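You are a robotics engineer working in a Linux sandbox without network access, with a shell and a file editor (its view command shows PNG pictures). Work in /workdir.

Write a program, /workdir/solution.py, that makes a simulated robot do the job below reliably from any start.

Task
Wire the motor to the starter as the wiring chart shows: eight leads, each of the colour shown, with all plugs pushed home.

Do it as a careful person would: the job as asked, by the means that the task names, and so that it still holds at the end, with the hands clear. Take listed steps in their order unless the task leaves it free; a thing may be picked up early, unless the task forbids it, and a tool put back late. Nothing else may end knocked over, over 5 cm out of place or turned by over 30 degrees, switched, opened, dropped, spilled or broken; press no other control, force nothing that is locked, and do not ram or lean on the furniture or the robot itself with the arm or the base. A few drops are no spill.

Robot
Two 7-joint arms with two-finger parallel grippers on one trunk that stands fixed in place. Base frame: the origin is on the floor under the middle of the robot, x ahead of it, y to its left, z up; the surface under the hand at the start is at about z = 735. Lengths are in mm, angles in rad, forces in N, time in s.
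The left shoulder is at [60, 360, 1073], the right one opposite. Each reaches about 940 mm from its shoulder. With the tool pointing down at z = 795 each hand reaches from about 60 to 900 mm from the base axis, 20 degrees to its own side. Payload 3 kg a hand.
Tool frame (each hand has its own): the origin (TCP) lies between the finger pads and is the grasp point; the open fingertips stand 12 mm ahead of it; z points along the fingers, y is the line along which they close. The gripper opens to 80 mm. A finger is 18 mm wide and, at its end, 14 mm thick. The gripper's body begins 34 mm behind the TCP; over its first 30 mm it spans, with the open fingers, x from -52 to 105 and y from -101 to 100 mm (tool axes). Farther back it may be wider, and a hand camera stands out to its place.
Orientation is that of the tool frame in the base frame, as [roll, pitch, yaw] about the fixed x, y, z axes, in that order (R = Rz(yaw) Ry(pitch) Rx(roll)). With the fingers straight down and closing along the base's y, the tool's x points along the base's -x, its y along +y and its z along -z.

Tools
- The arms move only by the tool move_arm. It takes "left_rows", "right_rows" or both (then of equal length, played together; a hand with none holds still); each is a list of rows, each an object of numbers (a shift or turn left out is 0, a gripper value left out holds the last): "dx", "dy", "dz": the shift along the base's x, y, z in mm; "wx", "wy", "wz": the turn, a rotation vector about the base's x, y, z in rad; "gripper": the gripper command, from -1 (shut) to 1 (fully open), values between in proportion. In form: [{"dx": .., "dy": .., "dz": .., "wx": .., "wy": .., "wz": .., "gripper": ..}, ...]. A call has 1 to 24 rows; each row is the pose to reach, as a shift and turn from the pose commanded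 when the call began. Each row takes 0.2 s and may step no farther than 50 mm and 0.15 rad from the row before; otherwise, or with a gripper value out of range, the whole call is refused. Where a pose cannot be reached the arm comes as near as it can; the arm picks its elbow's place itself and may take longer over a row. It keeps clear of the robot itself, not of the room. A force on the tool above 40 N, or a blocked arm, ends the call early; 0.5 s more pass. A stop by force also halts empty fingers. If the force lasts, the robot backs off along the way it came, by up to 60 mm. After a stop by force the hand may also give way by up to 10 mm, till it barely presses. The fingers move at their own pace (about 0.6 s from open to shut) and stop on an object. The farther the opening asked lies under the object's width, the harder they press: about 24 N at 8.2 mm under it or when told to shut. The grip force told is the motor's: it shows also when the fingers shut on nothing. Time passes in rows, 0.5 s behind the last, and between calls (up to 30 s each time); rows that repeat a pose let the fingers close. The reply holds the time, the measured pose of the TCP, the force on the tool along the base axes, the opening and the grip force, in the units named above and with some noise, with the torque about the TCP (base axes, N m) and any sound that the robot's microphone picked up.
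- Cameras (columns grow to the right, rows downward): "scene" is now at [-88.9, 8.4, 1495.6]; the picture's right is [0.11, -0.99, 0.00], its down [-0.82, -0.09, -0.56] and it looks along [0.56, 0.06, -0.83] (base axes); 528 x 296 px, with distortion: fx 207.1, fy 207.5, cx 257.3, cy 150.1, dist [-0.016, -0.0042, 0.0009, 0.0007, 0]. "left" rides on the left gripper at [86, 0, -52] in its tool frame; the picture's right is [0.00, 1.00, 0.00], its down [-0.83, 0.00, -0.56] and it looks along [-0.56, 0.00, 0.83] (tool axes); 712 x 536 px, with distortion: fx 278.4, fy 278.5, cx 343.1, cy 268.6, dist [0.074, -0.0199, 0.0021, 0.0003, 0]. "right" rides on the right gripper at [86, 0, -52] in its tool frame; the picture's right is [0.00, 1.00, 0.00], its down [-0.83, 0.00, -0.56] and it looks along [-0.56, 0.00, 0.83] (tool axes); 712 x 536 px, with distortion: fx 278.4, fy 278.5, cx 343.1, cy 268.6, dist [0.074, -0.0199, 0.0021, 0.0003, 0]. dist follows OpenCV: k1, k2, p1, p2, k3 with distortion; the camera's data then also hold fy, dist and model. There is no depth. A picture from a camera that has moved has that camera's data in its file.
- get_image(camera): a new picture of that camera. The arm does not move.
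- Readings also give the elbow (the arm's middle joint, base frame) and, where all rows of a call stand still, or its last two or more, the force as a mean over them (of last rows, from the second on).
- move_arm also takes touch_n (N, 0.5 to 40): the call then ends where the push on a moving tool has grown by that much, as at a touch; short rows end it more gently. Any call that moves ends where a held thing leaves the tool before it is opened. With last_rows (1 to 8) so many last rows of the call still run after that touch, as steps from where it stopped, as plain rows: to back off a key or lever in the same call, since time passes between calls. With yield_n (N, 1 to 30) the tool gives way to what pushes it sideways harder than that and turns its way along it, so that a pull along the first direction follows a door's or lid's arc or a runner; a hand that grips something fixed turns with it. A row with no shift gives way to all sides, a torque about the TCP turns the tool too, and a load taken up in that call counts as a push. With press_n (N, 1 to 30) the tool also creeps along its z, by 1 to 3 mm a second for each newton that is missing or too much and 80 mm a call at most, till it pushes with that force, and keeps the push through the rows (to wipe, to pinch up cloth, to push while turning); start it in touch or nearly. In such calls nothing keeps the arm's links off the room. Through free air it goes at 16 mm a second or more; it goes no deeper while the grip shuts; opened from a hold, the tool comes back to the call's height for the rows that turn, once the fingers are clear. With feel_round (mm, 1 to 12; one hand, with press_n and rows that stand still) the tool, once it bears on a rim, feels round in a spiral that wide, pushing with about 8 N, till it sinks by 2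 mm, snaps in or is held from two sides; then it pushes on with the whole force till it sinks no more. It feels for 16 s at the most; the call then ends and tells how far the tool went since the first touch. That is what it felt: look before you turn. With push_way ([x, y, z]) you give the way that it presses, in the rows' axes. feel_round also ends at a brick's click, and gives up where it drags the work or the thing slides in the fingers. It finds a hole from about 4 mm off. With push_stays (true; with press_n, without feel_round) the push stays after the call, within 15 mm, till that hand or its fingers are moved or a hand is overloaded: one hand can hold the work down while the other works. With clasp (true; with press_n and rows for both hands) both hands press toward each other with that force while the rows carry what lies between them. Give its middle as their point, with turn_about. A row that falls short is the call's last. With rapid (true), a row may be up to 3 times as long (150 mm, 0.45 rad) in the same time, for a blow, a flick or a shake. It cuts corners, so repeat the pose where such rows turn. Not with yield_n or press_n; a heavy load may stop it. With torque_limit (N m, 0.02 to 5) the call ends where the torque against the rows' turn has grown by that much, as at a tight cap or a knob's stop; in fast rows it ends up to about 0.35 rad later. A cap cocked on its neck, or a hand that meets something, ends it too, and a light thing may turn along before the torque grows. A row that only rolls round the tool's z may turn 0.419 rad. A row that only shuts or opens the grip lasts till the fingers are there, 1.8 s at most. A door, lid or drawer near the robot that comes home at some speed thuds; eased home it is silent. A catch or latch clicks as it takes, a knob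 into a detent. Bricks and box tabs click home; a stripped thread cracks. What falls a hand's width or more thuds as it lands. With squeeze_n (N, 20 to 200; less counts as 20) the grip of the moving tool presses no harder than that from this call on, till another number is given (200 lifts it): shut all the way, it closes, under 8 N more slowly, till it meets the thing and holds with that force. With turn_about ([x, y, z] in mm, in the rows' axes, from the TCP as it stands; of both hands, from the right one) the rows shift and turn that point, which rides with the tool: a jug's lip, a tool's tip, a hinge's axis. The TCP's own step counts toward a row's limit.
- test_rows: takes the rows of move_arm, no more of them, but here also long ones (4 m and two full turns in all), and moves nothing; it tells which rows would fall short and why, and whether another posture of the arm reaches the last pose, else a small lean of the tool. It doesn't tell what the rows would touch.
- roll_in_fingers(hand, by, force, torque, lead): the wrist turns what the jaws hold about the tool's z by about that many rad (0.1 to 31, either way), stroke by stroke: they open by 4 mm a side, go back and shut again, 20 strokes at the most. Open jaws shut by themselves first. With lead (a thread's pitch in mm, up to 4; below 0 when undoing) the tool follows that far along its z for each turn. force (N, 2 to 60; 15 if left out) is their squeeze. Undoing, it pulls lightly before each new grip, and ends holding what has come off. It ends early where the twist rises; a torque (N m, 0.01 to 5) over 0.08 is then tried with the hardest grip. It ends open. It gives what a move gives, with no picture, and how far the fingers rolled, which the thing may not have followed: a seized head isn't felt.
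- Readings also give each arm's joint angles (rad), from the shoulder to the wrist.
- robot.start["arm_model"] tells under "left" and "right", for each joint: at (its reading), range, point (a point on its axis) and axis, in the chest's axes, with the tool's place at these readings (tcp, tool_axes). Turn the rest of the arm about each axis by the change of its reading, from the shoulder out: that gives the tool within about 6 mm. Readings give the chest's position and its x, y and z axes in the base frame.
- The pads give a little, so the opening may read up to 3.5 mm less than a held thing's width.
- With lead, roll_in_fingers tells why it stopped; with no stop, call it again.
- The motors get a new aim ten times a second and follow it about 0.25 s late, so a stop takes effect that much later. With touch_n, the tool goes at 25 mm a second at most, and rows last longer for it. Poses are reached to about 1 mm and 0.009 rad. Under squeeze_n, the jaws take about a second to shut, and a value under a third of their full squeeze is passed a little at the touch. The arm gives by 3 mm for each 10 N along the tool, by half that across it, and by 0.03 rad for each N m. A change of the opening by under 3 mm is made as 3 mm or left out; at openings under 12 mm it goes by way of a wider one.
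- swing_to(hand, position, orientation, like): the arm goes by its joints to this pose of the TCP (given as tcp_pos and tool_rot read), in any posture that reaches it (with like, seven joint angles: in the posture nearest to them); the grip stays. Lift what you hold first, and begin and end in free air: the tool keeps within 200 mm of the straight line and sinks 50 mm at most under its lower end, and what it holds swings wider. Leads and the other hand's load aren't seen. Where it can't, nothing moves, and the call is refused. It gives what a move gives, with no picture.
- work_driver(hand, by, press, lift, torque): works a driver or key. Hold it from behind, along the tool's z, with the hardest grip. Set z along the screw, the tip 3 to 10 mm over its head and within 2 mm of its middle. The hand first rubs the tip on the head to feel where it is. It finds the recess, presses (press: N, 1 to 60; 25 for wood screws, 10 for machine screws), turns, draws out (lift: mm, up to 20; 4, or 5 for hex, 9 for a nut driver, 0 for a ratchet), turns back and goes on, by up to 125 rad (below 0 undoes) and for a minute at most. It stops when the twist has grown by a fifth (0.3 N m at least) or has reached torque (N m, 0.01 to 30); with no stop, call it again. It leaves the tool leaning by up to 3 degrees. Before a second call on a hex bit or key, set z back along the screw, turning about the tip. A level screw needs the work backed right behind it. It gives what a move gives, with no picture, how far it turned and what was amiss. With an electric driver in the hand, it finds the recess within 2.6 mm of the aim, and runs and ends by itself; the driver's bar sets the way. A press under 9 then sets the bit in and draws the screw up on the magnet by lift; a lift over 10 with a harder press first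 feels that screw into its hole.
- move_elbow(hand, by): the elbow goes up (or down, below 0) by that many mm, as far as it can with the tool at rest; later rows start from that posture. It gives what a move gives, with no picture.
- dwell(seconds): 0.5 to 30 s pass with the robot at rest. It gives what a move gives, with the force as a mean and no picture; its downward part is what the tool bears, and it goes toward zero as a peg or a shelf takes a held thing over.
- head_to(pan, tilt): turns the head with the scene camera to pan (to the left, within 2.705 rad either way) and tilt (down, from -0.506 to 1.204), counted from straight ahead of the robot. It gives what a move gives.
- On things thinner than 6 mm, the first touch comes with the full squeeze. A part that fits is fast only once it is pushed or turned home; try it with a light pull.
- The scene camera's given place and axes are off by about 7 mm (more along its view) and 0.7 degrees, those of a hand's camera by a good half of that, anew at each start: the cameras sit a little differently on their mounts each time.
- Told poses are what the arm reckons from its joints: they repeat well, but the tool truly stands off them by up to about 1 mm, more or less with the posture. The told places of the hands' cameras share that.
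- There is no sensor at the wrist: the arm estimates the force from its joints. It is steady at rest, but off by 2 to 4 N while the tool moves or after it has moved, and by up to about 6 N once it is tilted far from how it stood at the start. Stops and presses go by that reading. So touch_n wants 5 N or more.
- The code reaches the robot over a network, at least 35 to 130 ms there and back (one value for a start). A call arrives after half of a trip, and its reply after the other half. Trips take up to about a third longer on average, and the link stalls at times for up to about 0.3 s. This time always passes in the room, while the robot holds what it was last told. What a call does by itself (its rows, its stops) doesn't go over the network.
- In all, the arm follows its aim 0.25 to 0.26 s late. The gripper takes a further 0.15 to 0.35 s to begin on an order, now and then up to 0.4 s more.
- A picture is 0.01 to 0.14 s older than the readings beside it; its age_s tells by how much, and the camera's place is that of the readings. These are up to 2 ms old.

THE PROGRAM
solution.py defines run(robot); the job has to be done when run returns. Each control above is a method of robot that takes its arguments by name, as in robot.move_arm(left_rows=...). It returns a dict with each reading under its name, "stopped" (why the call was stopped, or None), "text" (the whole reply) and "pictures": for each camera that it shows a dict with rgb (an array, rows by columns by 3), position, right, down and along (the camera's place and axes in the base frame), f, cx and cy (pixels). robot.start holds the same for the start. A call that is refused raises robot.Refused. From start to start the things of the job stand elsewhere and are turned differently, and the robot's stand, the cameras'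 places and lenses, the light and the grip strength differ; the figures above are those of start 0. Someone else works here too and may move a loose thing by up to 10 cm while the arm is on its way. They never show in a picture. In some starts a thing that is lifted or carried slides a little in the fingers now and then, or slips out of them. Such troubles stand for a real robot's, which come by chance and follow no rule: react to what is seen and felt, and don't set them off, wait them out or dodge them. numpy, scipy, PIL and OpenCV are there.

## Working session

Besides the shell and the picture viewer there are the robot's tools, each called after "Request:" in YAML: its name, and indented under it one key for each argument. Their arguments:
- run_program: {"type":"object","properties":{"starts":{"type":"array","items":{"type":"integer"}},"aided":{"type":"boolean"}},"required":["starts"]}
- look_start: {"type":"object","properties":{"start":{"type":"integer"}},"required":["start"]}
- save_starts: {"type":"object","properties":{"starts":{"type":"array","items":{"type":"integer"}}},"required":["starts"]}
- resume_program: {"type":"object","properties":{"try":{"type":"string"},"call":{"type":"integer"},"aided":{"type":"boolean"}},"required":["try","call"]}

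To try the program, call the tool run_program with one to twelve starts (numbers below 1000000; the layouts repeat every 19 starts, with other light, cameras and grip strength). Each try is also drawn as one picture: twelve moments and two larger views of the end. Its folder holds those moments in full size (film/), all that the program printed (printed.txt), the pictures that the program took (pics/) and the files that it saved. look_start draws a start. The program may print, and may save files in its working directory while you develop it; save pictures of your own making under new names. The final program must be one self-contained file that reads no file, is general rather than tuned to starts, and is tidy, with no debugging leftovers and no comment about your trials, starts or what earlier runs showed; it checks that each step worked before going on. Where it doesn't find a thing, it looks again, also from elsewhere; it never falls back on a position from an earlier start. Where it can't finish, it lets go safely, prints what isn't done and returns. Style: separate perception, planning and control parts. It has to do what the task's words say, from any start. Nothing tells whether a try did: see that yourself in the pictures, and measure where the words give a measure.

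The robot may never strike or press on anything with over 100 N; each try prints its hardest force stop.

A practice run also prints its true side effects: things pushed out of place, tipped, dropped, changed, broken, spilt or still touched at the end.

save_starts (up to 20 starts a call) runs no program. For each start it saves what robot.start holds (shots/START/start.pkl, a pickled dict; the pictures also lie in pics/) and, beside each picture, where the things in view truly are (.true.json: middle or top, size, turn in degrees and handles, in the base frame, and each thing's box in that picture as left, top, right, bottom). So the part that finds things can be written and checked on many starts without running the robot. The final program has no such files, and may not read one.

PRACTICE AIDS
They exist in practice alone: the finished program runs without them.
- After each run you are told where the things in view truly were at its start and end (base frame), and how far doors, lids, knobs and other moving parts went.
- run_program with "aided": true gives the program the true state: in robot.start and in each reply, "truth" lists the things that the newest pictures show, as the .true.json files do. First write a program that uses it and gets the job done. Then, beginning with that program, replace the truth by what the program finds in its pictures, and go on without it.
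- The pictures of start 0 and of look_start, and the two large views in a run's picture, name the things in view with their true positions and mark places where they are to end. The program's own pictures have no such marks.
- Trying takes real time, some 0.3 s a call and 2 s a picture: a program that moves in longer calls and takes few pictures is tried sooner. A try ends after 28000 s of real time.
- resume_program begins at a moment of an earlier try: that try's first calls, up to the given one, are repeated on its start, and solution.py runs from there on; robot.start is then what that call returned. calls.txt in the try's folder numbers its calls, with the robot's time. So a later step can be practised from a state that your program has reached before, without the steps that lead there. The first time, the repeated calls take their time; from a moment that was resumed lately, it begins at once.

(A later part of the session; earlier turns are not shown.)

View /workdir/tmp/s0.png

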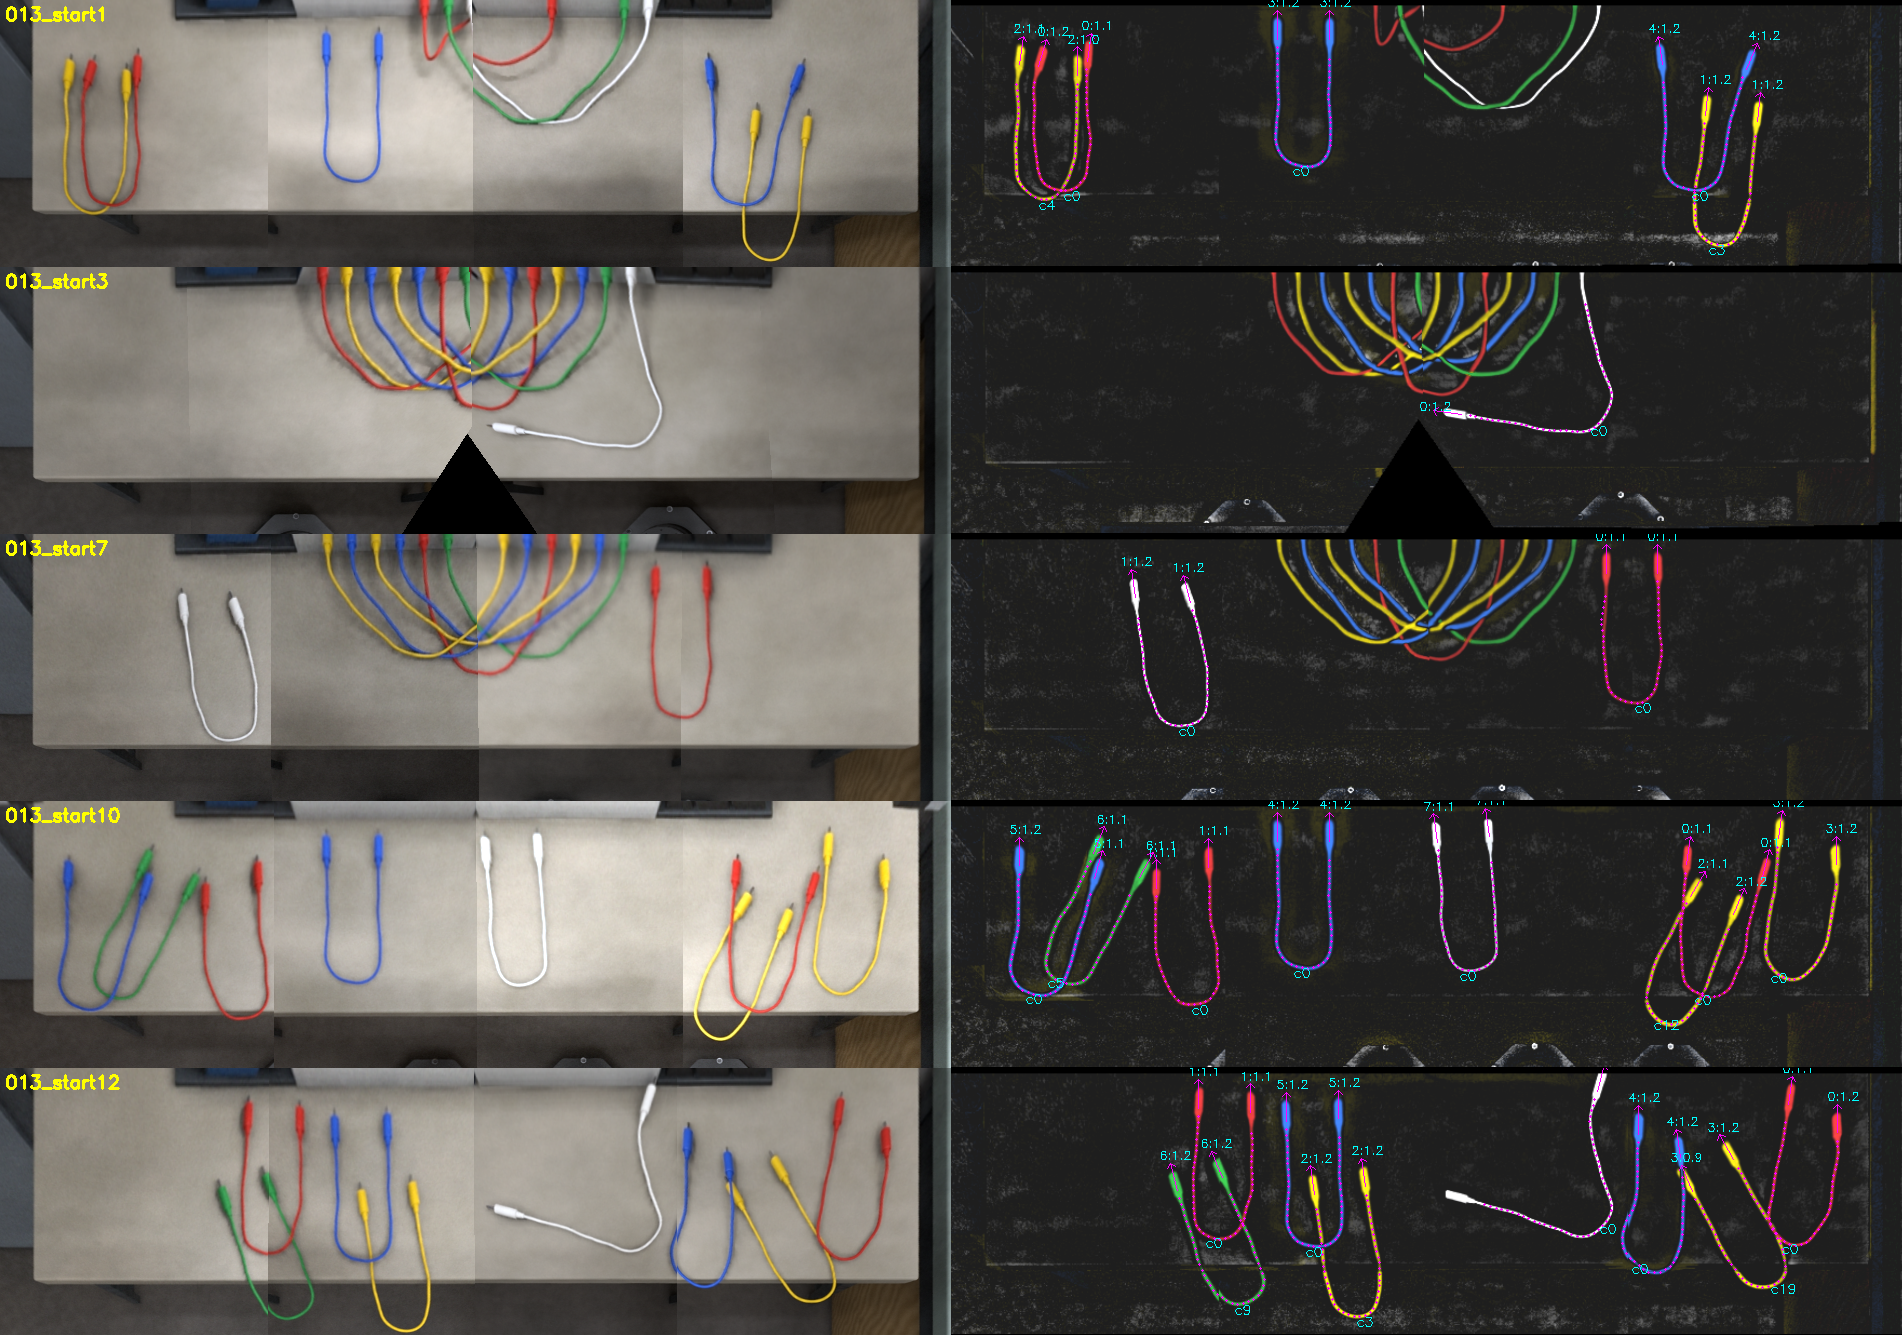

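```bash
cd /workdir && wc -l src/*.py dev/*.py && cat src/00_head.py src/10_view.py
```

```text
    51 src/00_head.py
   206 src/10_view.py
   225 src/20_leads.py
   180 src/40_plan.py
    83 src/50_arm.py
   136 src/60_skills.py
    33 src/70_rig.py
   104 src/80_job.py
     9 dev/build.py
    49 dev/cal0.py
    23 dev/cam.py
     4 dev/ed.py
    35 dev/explib.py
    10 dev/last.py
    18 dev/logs.py
    15 dev/sheet.py
    21 dev/shim.py
  1008 dev/sol.py
    23 dev/surv.py
    16 dev/viz.py
    15 dev/vl.py
  2264 total
"""Wires a motor to its starter with eight patch leads, as the chart on the wall shows.

Lengths are in mm. Unless a name says otherwise, places are given in the bench frame: its origin
lies on the table under the middle of the row of sockets, x runs into the sockets, y to the left
and z up. The leads therefore lie at negative x.
"""
from dataclasses import dataclass, field

import cv2
import numpy as np
from scipy.ndimage import median_filter
from scipy.optimize import least_squares, linear_sum_assignment
from scipy.spatial.transform import Rotation

# ----------------------------------------------------------------------------- the equipment

TABLE_HEIGHT = 735.0
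SOCKET_HEIGHT = 34.0
SOCKET_Y = np.array([232.0 - 30 * i for i in range(8)] + [-22.0 - 30 * i for i in range(8)])
SOCKETS = np.stack([np.zeros(16), SOCKET_Y, np.full(16, SOCKET_HEIGHT)], axis=1)
RING_RADIUS = 6.5
BOX_HEIGHT = 60.0

COLOURS = ("red", "yellow", "blue", "green", "white")
PLUG_RADIUS = 6.0
BODY_FRONT, BODY_REAR, BOOT_END, PIN_TIP = 14.2, -14.3, -24.5, 28.0     # along a plug, from its middle
CABLE_LENGTH = 370.0

FINGER_LENGTH = 12.0                # from the TCP to the fingertips
GRIP_LEAD = 3.0                     # how far a held plug's middle lies ahead of the TCP
HAND_OUTLINE = np.array([(x, side * y) for x, y in ((52, 45), (33, 101), (-115, 45)) for side in (1, -1)])

X, Y, Z = np.eye(3)


def unit(v):
    return v / np.maximum(np.linalg.norm(v, axis=-1, keepdims=True), 1e-9)


def heading(yaw, pitch=0.0):
    """Unit vector that is turned by yaw to the left of x and raised by pitch."""
    return np.array([np.cos(yaw) * np.cos(pitch), np.sin(yaw) * np.cos(pitch), np.sin(pitch)])


def wrap(angle):
    return (angle + np.pi) % (2 * np.pi) - np.pi


def hand_axes(yaw=0.0, pitch=0.0, roll=0.0):
    """A hand's turn from fingers down and camera behind; it then holds a plug along heading(yaw, pitch)."""
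    return Rotation.from_euler("ZYX", [yaw, -pitch, roll])
# ----------------------------------------------------------------------------- perception: cameras

@dataclass
class Calibration:
    """How one arm sees the world: its camera's mounting error and where it finds the bench."""
    mount: np.ndarray = field(default_factory=lambda: np.zeros(6))
    bench: np.ndarray = field(default_factory=lambda: np.array([0.0, 0.0, TABLE_HEIGHT, 0.0]))
    gains: np.ndarray = field(default_factory=lambda: np.ones(3))

    @property
    def turn(self):
        return Rotation.from_rotvec([0, 0, self.bench[3]])

    def to_bench(self, point):
        return self.turn.apply(np.asarray(point, float) - self.bench[:3], inverse=True)

    def to_base(self, point):
        return self.turn.apply(np.asarray(point, float)) + self.bench[:3]


class View:
    """A picture with its camera placed in the bench frame."""

    def __init__(self, picture, calibration):
        told = np.array([picture["right"], picture["down"], picture["along"]], float)
        axes = Rotation.from_rotvec(calibration.mount[3:]).as_matrix().T @ told
        self.axes = axes @ calibration.turn.as_matrix()
        self.origin = calibration.to_bench(picture["position"] + calibration.mount[:3] @ told)
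        self.focal = np.array([picture["f"], picture.get("fy", picture["f"])], float)
        self.centre = np.array([picture["cx"], picture["cy"]], float)
        self.distortion = np.asarray(picture.get("dist", np.zeros(5)), float)
        self.picture = picture
        self.gains = calibration.gains
        self._layers = {}

    def project(self, points):
        """Pixel places of points; those out of the lens's field land far outside the picture."""
        q = (np.asarray(points) - self.origin) @ self.axes.T
        depth = np.maximum(q[..., 2], 1e-3)
        x, y = q[..., 0] / depth, q[..., 1] / depth
        r2 = np.minimum(x * x + y * y, 3.5)
        k1, k2, p1, p2, k3 = self.distortion
        radial = 1 + r2 * (k1 + r2 * (k2 + r2 * k3))
        x, y = np.clip(x, -3, 3), np.clip(y, -3, 3)
        u = x * radial + 2 * p1 * x * y + p2 * (r2 + 2 * x * x)
        v = y * radial + p1 * (r2 + 2 * y * y) + 2 * p2 * x * y
        return np.stack([u, v], axis=-1) * self.focal + self.centre

    def shows(self, points, margin=3):
        pixels = self.project(points)
        size = np.array(self.picture["rgb"].shape[1::-1])
        return np.all((pixels > margin) & (pixels < size - 1 - margin), axis=-1)

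    def shows_past_fingers(self, points):
        """Whether points lie in that part of the picture which the fingers never cover."""
        return self.shows(points) & (self.project(points)[..., 1] < self.centre[1] + 0.28 * self.focal[1])

    def layer(self, name):
        """The white-balanced picture ("rgb"), its brightness ("grey") or one colour's strength."""
        if name not in self._layers:
            if name == "rgb":
                made = self.picture["rgb"].astype(np.float32) * self.gains.astype(np.float32)
            elif name == "grey":
                made = self.layer("rgb").mean(axis=2)
            else:
                made = colour_strength(self.layer("rgb"), name)
            self._layers[name] = made
        return self._layers[name]

    def sample(self, name, pixels):
        return interpolate(self.layer(name), pixels, borderMode=cv2.BORDER_REPLICATE)

    def rectify(self, name, corner, right, down, size, step):
        """The layer as it lies on a plane, from corner on over size (width, height)."""
        return self.sample(name, self.project(plane_grid(corner, right, down, size, step)))


def interpolate(image, pixels, **border):
    """The image's values at pixel places (column, row) of any shape."""
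    grid = np.asarray(pixels, np.float32).reshape(-1, pixels.shape[-2], 2)
    values = cv2.remap(image.astype(np.float32, copy=False), grid, None, cv2.INTER_LINEAR, **border)
    return values.reshape(pixels.shape[:-1] + image.shape[2:])


def brightest(rgb):
    return np.maximum(np.maximum(rgb[..., 0], rgb[..., 1]), rgb[..., 2])


def dimmest(rgb):
    return np.minimum(np.minimum(rgb[..., 0], rgb[..., 1]), rgb[..., 2])


def colour_excess(rgb, colour):
    """How much more of a lead's colour a pixel has than grey; for white, how much light of all kinds."""
    red, green, blue = np.moveaxis(rgb, -1, 0)
    if colour == "red":
        return 1.6 * (red - 1.25 * green)
    if colour == "yellow":
        return 2.0 * (np.minimum(red, green) - blue)
    if colour == "blue":
        return 2.0 * (blue - np.maximum(red, green))
    if colour == "green":
        return 2.4 * (green - np.maximum(red, blue))
    return dimmest(rgb)


def colour_strength(rgb, colour):
    """A measure that is about 1 higher on a lead of this colour than on the table, in any light."""
    if colour == "white":
        return 3.0 * np.log(dimmest(rgb) + 15)
    return np.maximum(colour_excess(rgb, colour), 0) / (brightest(rgb) + 20)


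def plane_grid(corner, right, down, size, step):
    across, along = (np.arange(0, length + step / 2, step, dtype=np.float32) for length in size)
    return corner + across[None, :, None] * right + along[:, None, None] * down


def peak_offset(before, at, after):
    """Where a parabola through three equally spaced values has its top."""
    return 0.5 * (before - after) / np.minimum(before - 2 * at + after, -1e-9)


# ----------------------------------------------------------------------------- perception: sockets

def find_socket_row(view):
    """Rough place and turn of the row of sockets, as (x, y, z, yaw) in the view's frame."""
    step, corner = 2.0, np.array([1000.0, 700.0, SOCKET_HEIGHT])
    grid = plane_grid(corner, -Y, -X, (1200, 700), step)
    grey = np.log(view.sample("grey", view.project(grid)) + 10)
    core = cv2.blur(grey, (4, 5))
    beside = np.minimum(np.roll(core, 6, axis=1), np.roll(core, -6, axis=1))
    darkness = np.clip(np.minimum(beside, np.roll(core, -12, axis=0)) - core, 0, 0.6)
    darkness *= view.shows(grid)
    padded = np.pad(darkness, 130)
    rows, columns = darkness.shape
    best = (0.0, None)
    for yaw in np.radians(np.arange(-20, 20.1, 1.0)):
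        for scale in (0.96, 0.98, 1.0, 1.02, 1.04):
            total = np.zeros_like(darkness)
            for y in SOCKET_Y * scale / step:
                row, column = 130 + round(y * np.sin(yaw)), 130 - round(y * np.cos(yaw))
                total += padded[row:row + rows, column:column + columns]
            _, top, _, (column, row) = cv2.minMaxLoc(total)
            if top > best[0]:
                middle = view.origin + (grid[row, column] - view.origin) / scale
                best = (top, np.append(middle - SOCKET_HEIGHT * Z, yaw))
    return best[1] if best[0] > 4.0 else None


def measure_ring(view, socket, reach):
    """Where on the front plane the socket's black ring is seen, or None if it is hidden."""
    step, half = 0.25, 8.5
    if not view.shows(SOCKETS[socket], margin=15):
        return None
    offsets = np.arange(-half, half + step / 2, step)
    radius = np.hypot(*np.meshgrid(offsets, offsets))
    template = np.clip((radius - RING_RADIUS) + 0.5, 0, 1).astype(np.float32)
    mask = ((radius > 3.8) & (radius < half)).astype(np.float32)
    span = half + reach
    patch = view.rectify("grey", SOCKETS[socket] + span * (Y + Z), -Y, -Z, (2 * span, 2 * span), step)
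    match = np.nan_to_num(cv2.matchTemplate(patch, template, cv2.TM_CCOEFF_NORMED, mask=mask),
                          posinf=0, neginf=0)
    _, top, _, (column, row) = cv2.minMaxLoc(match)
    if top < 0.86 or not (0 < row < match.shape[0] - 1 and 0 < column < match.shape[1] - 1):
        return None
    right = (column + peak_offset(*match[row, column - 1:column + 2])) * step - reach
    down = (row + peak_offset(*match[row - 1:row + 2, column])) * step - reach
    return SOCKETS[socket] - right * Y - down * Z


def calibrate(pictures, guess):
    """Fits camera mounting and bench pose to the rings in several pictures; None if that fails."""
    spread = np.array([6.0, 6, 6, 0.015, 0.015, 0.015])
    fitted = guess
    for reach in (13, 8, 4):
        seen = []
        for picture in pictures:
            view = View(picture, fitted)
            rings = {s: ring for s in range(16) if (ring := measure_ring(view, s, reach)) is not None}
            if rings:
                seen.append((picture, list(rings), view.project(np.array(list(rings.values())))))
        count = sum(len(sockets) for _, sockets, _ in seen)
        if count < 8:
            return None

        def misfit(p):
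            trial = Calibration(p[:6], p[6:])
            errors = [(View(picture, trial).project(SOCKETS[sockets]) - pixels).ravel()
                      for picture, sockets, pixels in seen]
            return np.concatenate(errors + [0.3 * p[:6] / spread, [0.1 * (p[8] - TABLE_HEIGHT)]])

        result = least_squares(misfit, np.append(fitted.mount, fitted.bench), loss="soft_l1",
                               f_scale=0.4, x_scale=np.append(spread, [5, 5, 5, 0.01]))
        fitted = Calibration(result.x[:6], result.x[6:], guess.gains)
    good = np.mean(np.abs(result.fun[:2 * count]) < 1.0) > 0.85 and count >= 5 * len(pictures)
    return fitted if good else None


def white_balance(view):
    """Channel gains that make the boxes' light grey front neutral."""
    front = view.rectify("rgb", np.array([0.0, 230, 22]), -Y, -Z, (460, 12), 2.0) / view.gains
    colour = np.median(front.reshape(-1, 3), axis=0)
    return colour.mean() / colour
```

```bash
cd /workdir && cat src/20_leads.py
```

```text
# ----------------------------------------------------------------------------- perception: leads

@dataclass(eq=False)
class Plug:
    colour: str
    middle: np.ndarray
    yaw: float
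    pitch: float = 0.0
    score: float = 1.0

    def at(self, along):
        return self.middle + along * heading(self.yaw, self.pitch)

    def moved(self, turn, shift):
        """The same plug after a turn about the origin and a shift."""
        x, y, z = turn.apply(heading(self.yaw, self.pitch))
        return Plug(self.colour, turn.apply(self.middle) + shift, np.arctan2(y, x), np.arcsin(z), self.score)


@dataclass(eq=False)
class Lead:
    """A cable's course on the table with its loose plugs; covered is the length under other leads."""
    colour: str
    plugs: list
    course: np.ndarray
    covered: float


class TableMap:
    """The strength of each lead colour over a part of the table, as seen from above."""
    STEP = 1.5

    def __init__(self, views, x_range, y_range):
        self.corner = np.array([x_range[1], y_range[1], 5.0])
        self.grid = plane_grid(self.corner, -Y, -X, (y_range[1] - y_range[0], x_range[1] - x_range[0]), self.STEP)
        strengths, distances = zip(*map(self.measure, views))
        nearest = np.argmin(distances, axis=0)
        self.seen = np.isfinite(np.min(distances, axis=0))
        self.strength = {c: np.choose(nearest, [s[c] for s in strengths]) for c in COLOURS}
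        self.anywhere = {c: np.max([s[c] for s in strengths], axis=0) for c in COLOURS}
        self.taken = np.max(list(self.strength.values()), axis=0)

    def measure(self, view):
        """Each colour's strength against its surroundings, and how far from the camera it was seen."""
        seen = view.shows_past_fingers(self.grid) & (self.grid[..., 0] < -6)
        rgb = view.sample("rgb", view.project(self.grid))
        ground = cv2.medianBlur(np.clip(rgb, 0, 255).astype(np.uint8), 35).astype(np.float32)
        strength = {}
        for colour in COLOURS:
            behind = cv2.dilate(ground, np.ones((15, 15))) if colour == "white" else ground
            excess = np.maximum(colour_excess(rgb, colour) - colour_excess(behind, colour), 0)
            share = np.minimum(1.4 * excess / (cv2.dilate(excess, np.ones((5, 5))) + 1), 1)
            strength[colour] = np.clip(colour_strength(rgb, colour) - colour_strength(behind, colour), 0, 1) * share * seen
        strength["white"] *= np.clip(2 - 5.7 * (brightest(rgb) - dimmest(rgb)) / (brightest(rgb) + 20), 0, 1)
        return strength, np.where(seen, np.linalg.norm(self.grid - view.origin, axis=2), np.inf)

    def sample(self, layer, points, outside=0.0):
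        cells = (self.corner[:2] - np.asarray(points)[..., :2]) / self.STEP
        return interpolate(layer, cells[..., ::-1], borderValue=outside)


@dataclass
class TableTop:
    """Where the table's front, left and right edges are."""
    front: float
    left: float
    right: float

    def bears(self, points, margin=0.0):
        x, y = points[..., 0], points[..., 1]
        return (x > self.front + margin) & (y < self.left - margin) & (y > self.right + margin)


def find_table_top(views):
    """Finds the edges as the first sharp drop in brightness on the way out from the sockets."""
    def edge(start, outward, sideways, length):
        grid = plane_grid(start, outward, sideways, (length, 150), 2.0)
        view = min(views, key=lambda v: np.linalg.norm(v.origin - grid.mean(axis=(0, 1))))
        profile = np.median(np.log(view.sample("grey", view.project(grid)) + 10), axis=0)
        profile = median_filter(profile, 21, mode="nearest")
        drop = profile[:-4] - profile[4:]
        return start + outward * 2.0 * (np.argmax(drop > 0.5 * drop.max()) + 3)

    return TableTop(np.median([edge(np.array([-150.0, y, 0]), -X, Y, 230)[0] for y in (-500, -220, 70, 350)]),
                    edge(np.array([-200.0, 420, 0]), Y, X, 300)[1], edge(np.array([-200.0, -420, 0]), -Y, X, 300)[1])


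def patch(alongs, acrosses):
    """Points (along, across) on both sides of a plug's axis."""
    return np.array([(a, side * c) for a in alongs for c in acrosses for side in (1, -1)], np.float32)


def laid_out(points, middles, yaw):
    """Where points given as (along, across) lie for plugs with these middles."""
    return np.asarray(middles)[..., None, :2] + points @ np.array([heading(yaw)[:2], heading(yaw + np.pi / 2)[:2]])


PLUG_PATTERN = ((1.0, patch(range(-11, 12, 4), (1.5, 4))),       # the body
                (0.3, patch((-16, -21, -27, -34), (0.7,))),      # boot and cable
                (-0.5, patch(range(-10, 14, 6), (9.5,))),        # free room beside the body,
                (-0.3, patch((19, 24), (1.5, 4.5))),             # ahead of it
                (-0.3, patch((-22, -28, -34), (6,))))            # and beside the boot


def find_plugs(table, top, colour, most):
    """The best matches, at most so many, for a loose plug of this colour."""
    strength = table.strength[colour]
    bulk = cv2.blur(strength, (7, 7)).ravel()
    likely = np.flatnonzero((bulk > 0.42) & top.bears(table.grid, -5).ravel())
    places = table.grid.reshape(-1, 3)[likely[np.argsort(-bulk[likely])[:2000]]]
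    if not len(places):
        return []
    yaws = np.radians(np.arange(-180, 180, 7.5))
    scores = np.array([sum(weight * table.sample(strength, laid_out(points, places, yaw)).mean(axis=1)
                           for weight, points in PLUG_PATTERN) for yaw in yaws])
    best, turn = scores.max(axis=0), scores.argmax(axis=0)
    plugs = []
    while len(plugs) < most and best.max() > 0.6:
        k = best.argmax()
        plugs.append(Plug(colour, np.append(places[k, :2], PLUG_RADIUS), yaws[turn[k]], score=best[k]))
        for along in (-22, -11, 0, 11):
            best[np.linalg.norm(places - plugs[-1].at(along), axis=1) < 9] = 0
    return plugs


PLUG_OUTLINE = np.array(                                          # along, radius, angle from the side
    [(s, PLUG_RADIUS, a) for s in np.linspace(-11, 11, 7) for a in (0, 180)]
    + [(s, r, a) for s, r in ((-18.6, 4.0), (-21, 3.6), (-23.4, 3.2)) for a in (0, 180)]
    + [(BODY_FRONT, PLUG_RADIUS, a) for a in range(30, 151, 15)]
    + [(BODY_REAR, PLUG_RADIUS, a) for a in (-20, -32, -44, -136, -148, -160)])


def outline_contrast(view, colour, poses, margin):
    """How well the outlines of plugs at poses (x, y, z, yaw, pitch), seen from behind, lie on edges."""
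    axes = heading(poses[:, 3], poses[:, 4]).T
    sides = unit(np.cross(axes, view.origin - poses[:, :3]))
    along, radius, angle = PLUG_OUTLINE.T[:, :, None]
    outward = np.cos(np.radians(angle)) * sides[:, None] + np.sin(np.radians(angle)) * np.cross(sides, axes)[:, None]
    middles = poses[:, None, :3] + along * axes[:, None]
    inner, outer = (view.sample(colour, view.project(middles + (radius + k) * outward)) for k in (-margin, margin))
    return np.tanh((inner - outer) / 0.6).mean(axis=1)


def fit_plug(views, guess, spread):
    """Refines a plug's pose on its outline; spread (x, y, z, yaw, pitch) tells how far it may be off."""
    generator = np.random.default_rng(0)
    prior = np.append(guess.middle, [guess.yaw, guess.pitch])
    elite = prior + spread * generator.standard_normal((400, 5))
    for margin in (2.0, 1.6, 1.2, 0.9, 0.7, 0.6, 0.6, 0.6, 0.6):
        deviations = elite - elite.mean(axis=0)
        poses = elite.mean(axis=0) + 1.3 * generator.standard_normal((500, len(elite))) @ deviations / len(elite) ** 0.5
        contrast = np.mean([outline_contrast(view, guess.colour, poses, margin) for view in views], axis=0)
        elite = poses[np.argsort(0.01 * np.sum(((poses - prior) / spread) ** 2, axis=1) - contrast)[:40]]
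    pose = elite.mean(axis=0)
    return Plug(guess.colour, pose[:3], pose[3], pose[4], score=contrast.max())


def fit_lying_plug(views, guess):
    """A loose plug's pose; it counts as lying flat unless the pictures clearly show otherwise."""
    raised = fit_plug(views, guess, np.array([4, 3, 2.5, 0.1, 0.1]))
    if raised.middle[2] > PLUG_RADIUS + 1.6 or abs(raised.pitch) > 0.05:
        return raised
    flat = Plug(guess.colour, np.append(raised.middle[:2], PLUG_RADIUS), raised.yaw)
    return fit_plug(views, flat, np.array([2, 2, 1e-3, 0.05, 1e-4]))


def fit_seated_plug(view, colour, socket):
    """The plug in a socket, measured along the socket's axis."""
    guess = Plug(colour, SOCKETS[socket] - (BODY_FRONT + 2) * X, 0.0)
    return fit_plug([view], guess, np.array([4, 0.7, 0.4, 0.015, 0.015]))


def trace_cable(table, plug):
    """Follows the cable from a plug's boot over its length, by a beam search that shuns sharp bends."""
    step, width = 4.0, 250
    own = np.maximum(table.strength[plug.colour], 0.75 * table.anywhere[plug.colour])
    reward = np.where(table.seen, np.maximum(own, 0.3 * table.taken), 0.3).astype(np.float32)
    bends = np.radians([0, 4, -4, 9, -9, 16, -16, 26, -26])
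    yaws, scores = plug.yaw + np.pi + np.radians([-8.0, 0, 8]), np.zeros(3)
    courses = np.tile(plug.at(BOOT_END)[:2], (3, 1, 1))
    for _ in range(int((CABLE_LENGTH - 10) / step)):
        turned = (yaws[:, None] + bends).ravel()
        points = np.repeat(courses[:, -1], len(bends), axis=0) + step * np.stack([np.cos(turned), np.sin(turned)], 1)
        totals = (scores[:, None] - 3.0 * bends ** 2).ravel() + table.sample(reward, points, outside=0.3)
        order = np.argsort(-totals)
        cells = np.round(np.column_stack([points / 1.5, turned / 0.12])[order]) @ [1e7, 1e3, 1]
        kept = order[np.sort(np.unique(cells, return_index=True)[1])[:width]]
        courses = np.concatenate([courses[kept // len(bends)], points[kept, None]], axis=1)
        yaws, scores = turned[kept], totals[kept]
    return courses[0]


def covered_length(table, colour, course):
    """How much of a cable lies under leads of other colours."""
    parts = np.linspace(0, 1, 4, endpoint=False)[:, None]
    steps = np.diff(course, axis=0)
    points = (course[:-1, None] + parts * steps[:, None]).reshape(-1, 2)
    normals = np.repeat(unit(steps) @ [[0, 1], [-1, 0]], len(parts), axis=0)
    own = np.max([table.sample(table.strength[colour], points + k * normals) for k in (-1.5, 0, 1.5)], axis=0)
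    others = np.max([table.sample(table.strength[c], points) for c in COLOURS if c != colour], axis=0)
    return float(np.sum((others > own + 0.2) & (own < 0.4)))


def find_leads(table, top, loose):
    """The leads on the table; loose tells for each colour how many plugs are in no socket."""
    leads = []
    for colour, count in loose.items():
        plugs = find_plugs(table, top, colour, count) if count else []
        courses = {plug: trace_cable(table, plug) for plug in plugs}

        def miss(a, b):
            tail = np.array([b.at(along)[:2] for along in np.arange(-70, 0, 4.0)])
            return np.linalg.norm(tail - courses[a][-1], axis=1).min()

        pairs = sorted(((miss(a, b), miss(b, a), a, b) for a in plugs for b in plugs if a is not b),
                       key=lambda pair: pair[0] + 0.2 * pair[1])
        groups = []
        for gap, _, a, b in pairs:
            if gap < 25 and a in plugs and b in plugs:
                groups.append([a, b])
                plugs = [plug for plug in plugs if plug not in (a, b)]
        for group in groups + [[plug] for plug in plugs]:
            course = courses[group[0]]
            leads.append(Lead(colour, group, course, covered_length(table, colour, course)))
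    return leads
```

```bash
cd /workdir && cat src/40_plan.py src/50_arm.py
```

```text
# ----------------------------------------------------------------------------- planning

@dataclass(frozen=True)
class Wire:
    """One row of the chart."""
    colour: str
    motor: int
    starter: int


@dataclass(eq=False)
class Reach:
    """Where an arm gets to with its fingers down."""
    side: int
    shoulder: np.ndarray

    def strain(self, point, yaw=0.0):
        """0 for a pose well within reach, growing toward the limits, infinite beyond them."""
        x, y = (point - self.shoulder)[:2]
        distance = np.hypot(x, y)
        if not 235 < distance < 785 or abs(yaw - np.arctan2(y, x)) > np.radians(152):
            return np.inf
        return max(0.0, distance - 620) / 160


@dataclass
class Step:
    """A hand takes a plug to a socket or, with no socket, to a spot on the table.

    With a route, it lifts the whole lead and lays it down along that route on its way.
    """
    cost: float
    side: int
    lead: Lead
    plug: Plug
    socket: int = None
    route: list = field(default_factory=list)


def grip_yaw(plug):
    """The hand's turn nearest to the plug's at which it stays clear of the boxes, or None."""
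    for mismatch in sorted(np.radians(np.arange(-26, 27, 2)), key=abs):
        yaw = wrap(plug.yaw + mismatch)
        if laid_out(HAND_OUTLINE, plug.at(-GRIP_LEAD), yaw)[:, 0].max() < -3:
            return yaw
    return None


def holding_pose(held, tip):
    """The hand's pose that holds a plug level, along x, with its pin's tip at this place."""
    axes = hand_axes(held.yaw, held.pitch).inv()
    return tip - axes.apply(held.at(PIN_TIP)), axes


FINGER_ROOM = patch(np.arange(-13, 8, 2.0), np.arange(10.5, 26, 1.5))


def crowding(table, plug):
    """The share of the fingers' room beside a plug that other things take up."""
    return float(np.mean(table.sample(table.taken, laid_out(FINGER_ROOM, plug.middle, plug.yaw)) > 0.5))


def handedness(lead, plug):
    """1 if the cable curves off to the plug's right, so that it is the lead's left plug; else -1."""
    return 1 if (lead.course.mean(axis=0) - plug.middle[:2]) @ heading(plug.yaw + np.pi / 2)[:2] < 0 else -1


def wiring_route(socket, other):
    """Lays the far plug in front of the other socket, beyond the loops of the wired leads."""
    y, way = SOCKET_Y[socket], np.sign(SOCKET_Y[other] - SOCKET_Y[socket])
    return [np.array(p) for p in ((-140.0, y + way * 215, HANG_HEIGHT), (-140, y + way * 205, 385),
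                                  (-150, y + way * 60, 250), (-80, y, 140))]


def parking_route(y, hand):
    """Lays the lead out as a U that opens toward the wall, with the held plug at y."""
    return [np.array(p) for p in ((-30.0, y - hand * 72, HANG_HEIGHT), (-35, y - hand * 72, 385),
                                  (-150, y - hand * 50, 230), (-125, y, 110), (-85, y, 40))]


HANG_HEIGHT = 450.0


class Planner:
    """Chooses the next step from what lies on the table.

    A wired lead loops over the table in front of its sockets, so leads that lie there are first
    put aside. Leads are always taken from the top.
    """

    def __init__(self, wires, reaches, top):
        self.wires, self.reaches, self.top = wires, reaches, top
        self.plugged = set()
        self.failures = []

    def open_sockets(self, wire):
        return [socket for socket in (wire.motor, wire.starter) if socket not in self.plugged]

    def loose_plugs(self):
        return {c: sum(len(self.open_sockets(w)) for w in self.wires if w.colour == c) for c in COLOURS}

    def grip_cost(self, table, plug, reach):
        yaw = grip_yaw(plug)
        if yaw is None:
            return np.inf
        failed = sum(np.linalg.norm(plug.middle - place) < 15 for place in self.failures)
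        return (reach.strain(plug.middle, yaw) + 2 * abs(wrap(yaw - plug.yaw)) + min(30 * crowding(table, plug), 2.0)
                + 3 * max(0.0, 1 - plug.score) + 3 * failed)

    def grips(self, table, lead):
        for plug in lead.plugs:
            for reach in self.reaches:
                cost = self.grip_cost(table, plug, reach) + 8 * (lead.covered > 1) + 0.05 * lead.covered
                if np.isfinite(cost):
                    yield cost, plug, reach

    def finishing_steps(self, table, leads, wire):
        socket, = self.open_sockets(wire)
        outlet = SOCKETS[wire.motor + wire.starter - socket, :2] - [20, 0]
        for lead in leads:
            if lead.colour == wire.colour and len(lead.plugs) == 1 \
                    and np.linalg.norm(lead.course[40:] - outlet, axis=1).min() < 45:
                for cost, plug, reach in self.grips(table, lead):
                    yield Step(cost + reach.strain(SOCKETS[socket] - 15 * X), reach.side, lead, plug, socket)

    def starting_steps(self, table, lead, wire):
        for cost, plug, reach in self.grips(table, lead):
            for socket, other, hand in ((wire.motor, wire.starter, 1), (wire.starter, wire.motor, -1)):
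                route = wiring_route(socket, other)
                strain = max(reach.strain(p) for p in route + [SOCKETS[socket] - 15 * X])
                yield Step(cost + strain + 1.5 * (hand != handedness(lead, plug)), reach.side, lead, plug, socket, route)

    def parking_steps(self, table, lead, others):
        for cost, plug, reach in self.grips(table, lead):
            hand = handedness(lead, plug)
            edge = self.top.left if reach.side > 0 else -self.top.right
            for middle in reach.side * np.arange(edge - (85 if hand == reach.side else 115), 325, -10):
                route = parking_route(middle + 36 * hand, hand)
                overlap = sum((1 + 3 * (other.colour == lead.colour)) * np.mean(np.abs(other.course[:, 1] - middle) < 65)
                              for other in others)
                room = crowding(table, Plug(lead.colour, route[-1] + GRIP_LEAD * X, 0.0))
                strain = max(map(reach.strain, route))
                yield Step(cost + strain + overlap + min(30 * room, 2.0) - abs(middle) / 1000, reach.side, lead, plug,
                           None, route)

    def next_step(self, table, leads):
        """The cheapest step that brings the job on, or None."""
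        for wire in self.wires:
            if len(self.open_sockets(wire)) == 1:
                return cheapest(self.finishing_steps(table, leads, wire))
        choices = []
        for wire in self.wires:
            for lead in leads:
                if lead.colour == wire.colour and self.open_sockets(wire):
                    others = [other for other in leads if other is not lead]
                    in_way = [other for other in others if lies_before(other, wire)]
                    if not in_way:
                        choices += self.starting_steps(table, lead, wire)
                    for other in in_way:
                        step = cheapest(self.parking_steps(table, other, [o for o in leads if o is not other]))
                        if step:
                            step.cost += 3 + 2 * len(in_way)
                            choices.append(step)
        return cheapest(choices)


def spare_spot(table, near):
    """A bare place near a point where a held plug can be put down."""
    spots = [np.array([x, near[1] + y, PLUG_RADIUS]) for x in range(-190, -69, 20) for y in range(-60, 61, 20)]
    return min(spots, key=lambda spot: 2000 * crowding(table, Plug("", spot, 0.0)) + np.linalg.norm(spot - near))


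def lies_before(lead, wire):
    """Whether a lead lies where the wire's loop will come."""
    y = np.append(lead.course[:, 1], [plug.middle[1] for plug in lead.plugs])
    return np.any((y < SOCKET_Y[wire.motor] + 40) & (y > SOCKET_Y[wire.starter] - 40))


def cheapest(steps):
    return min((step for step in steps if np.isfinite(step.cost)), key=lambda step: step.cost, default=None)
# ----------------------------------------------------------------------------- control: the arms

class Arm:
    """One arm, moved in the bench frame."""

    def __init__(self, rig, name):
        self.rig, self.name = rig, name
        self.side = 1 if name == "left" else -1
        self.calibration = Calibration()

    def reading(self, key):
        return self.rig.readings[f"{self.name}_{key}"]

    @property
    def position(self):
        return self.calibration.to_bench(self.reading("tcp_pos"))

    @property
    def axes(self):
        fingers_down = Rotation.from_euler("xyz", [np.pi, 0, np.pi])
        return self.calibration.turn.inv() * Rotation.from_euler("xyz", self.reading("tool_rot")) * fingers_down.inv()

    @property
    def gap(self):
        return self.reading("finger_gap")

    @property
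    def reach(self):
        return Reach(self.side, self.calibration.to_bench([60.0, self.side * 360.0, 1073.0]))

    def picture(self):
        reply = self.rig.robot.get_image(camera=self.name)
        keep(self, reply)  #DEV
        return reply["pictures"][self.name]

    def view(self):
        return View(self.picture(), self.calibration)

    def rows(self, waypoints, opening=None, step=40.0, sway=1):
        """Rows that lead through the (position, axes) waypoints; None keeps what was before.

        Each row is the mean of sway successive ones: a load that swings with that period stays calm.
        """
        start, start_axes = self.position, self.axes
        here, here_axes = start, start_axes
        path = [np.zeros(6)] * (sway - 1)
        for there, there_axes in waypoints:
            there = here if there is None else np.asarray(there, float)
            there_axes = here_axes if there_axes is None else there_axes
            turn = (there_axes * here_axes.inv()).as_rotvec()
            count = int(np.ceil(max(np.linalg.norm(there - here) / step, np.linalg.norm(turn) / 0.13, 1)))
            for part in np.arange(1, count + 1) / count:
                shift = here + part * (there - here) - start
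                turned = Rotation.from_rotvec(part * turn) * here_axes * start_axes.inv()
                path.append(self.calibration.turn.apply([shift, turned.as_rotvec()]).ravel())
            here, here_axes = there, there_axes
        path += path[-1:] * (sway - 1)
        gripper = {} if opening is None else {"gripper": float(np.clip(opening / 40 - 1, -1, 1))}
        return [dict(zip(("dx", "dy", "dz", "wx", "wy", "wz"), np.mean(path[k:k + sway], axis=0).tolist()), **gripper)
                for k in range(len(path) - sway + 1)]

    def follow(self, waypoints, opening=None, step=40.0, sway=1, rest=0, **options):
        """Moves through the waypoints; tells whether nothing stopped the hand on its way."""
        rows = self.rows(waypoints, opening, step, sway)
        return self.rig.play({self.name: rows + rows[-1:] * rest}, **options)

    def move(self, position=None, axes=None, **options):
        return self.follow([(position, axes)], **options)

    def settle(self, position, axes, tolerance):
        """Takes out what is left of the error after a move to this pose."""
        for _ in range(3):
            if np.linalg.norm(self.position - position) > tolerance:
                self.move(position, axes, step=20.0)

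    def set_fingers(self, opening):
        return self.move(opening=opening, rest=2)

    def rise(self, height):
        return self.move(np.append(self.position[:2], max(height, self.position[2])))

    def rest_pose(self):
        return self.calibration.to_bench([380.0, self.side * 500.0, 1060.0]), hand_axes()
```

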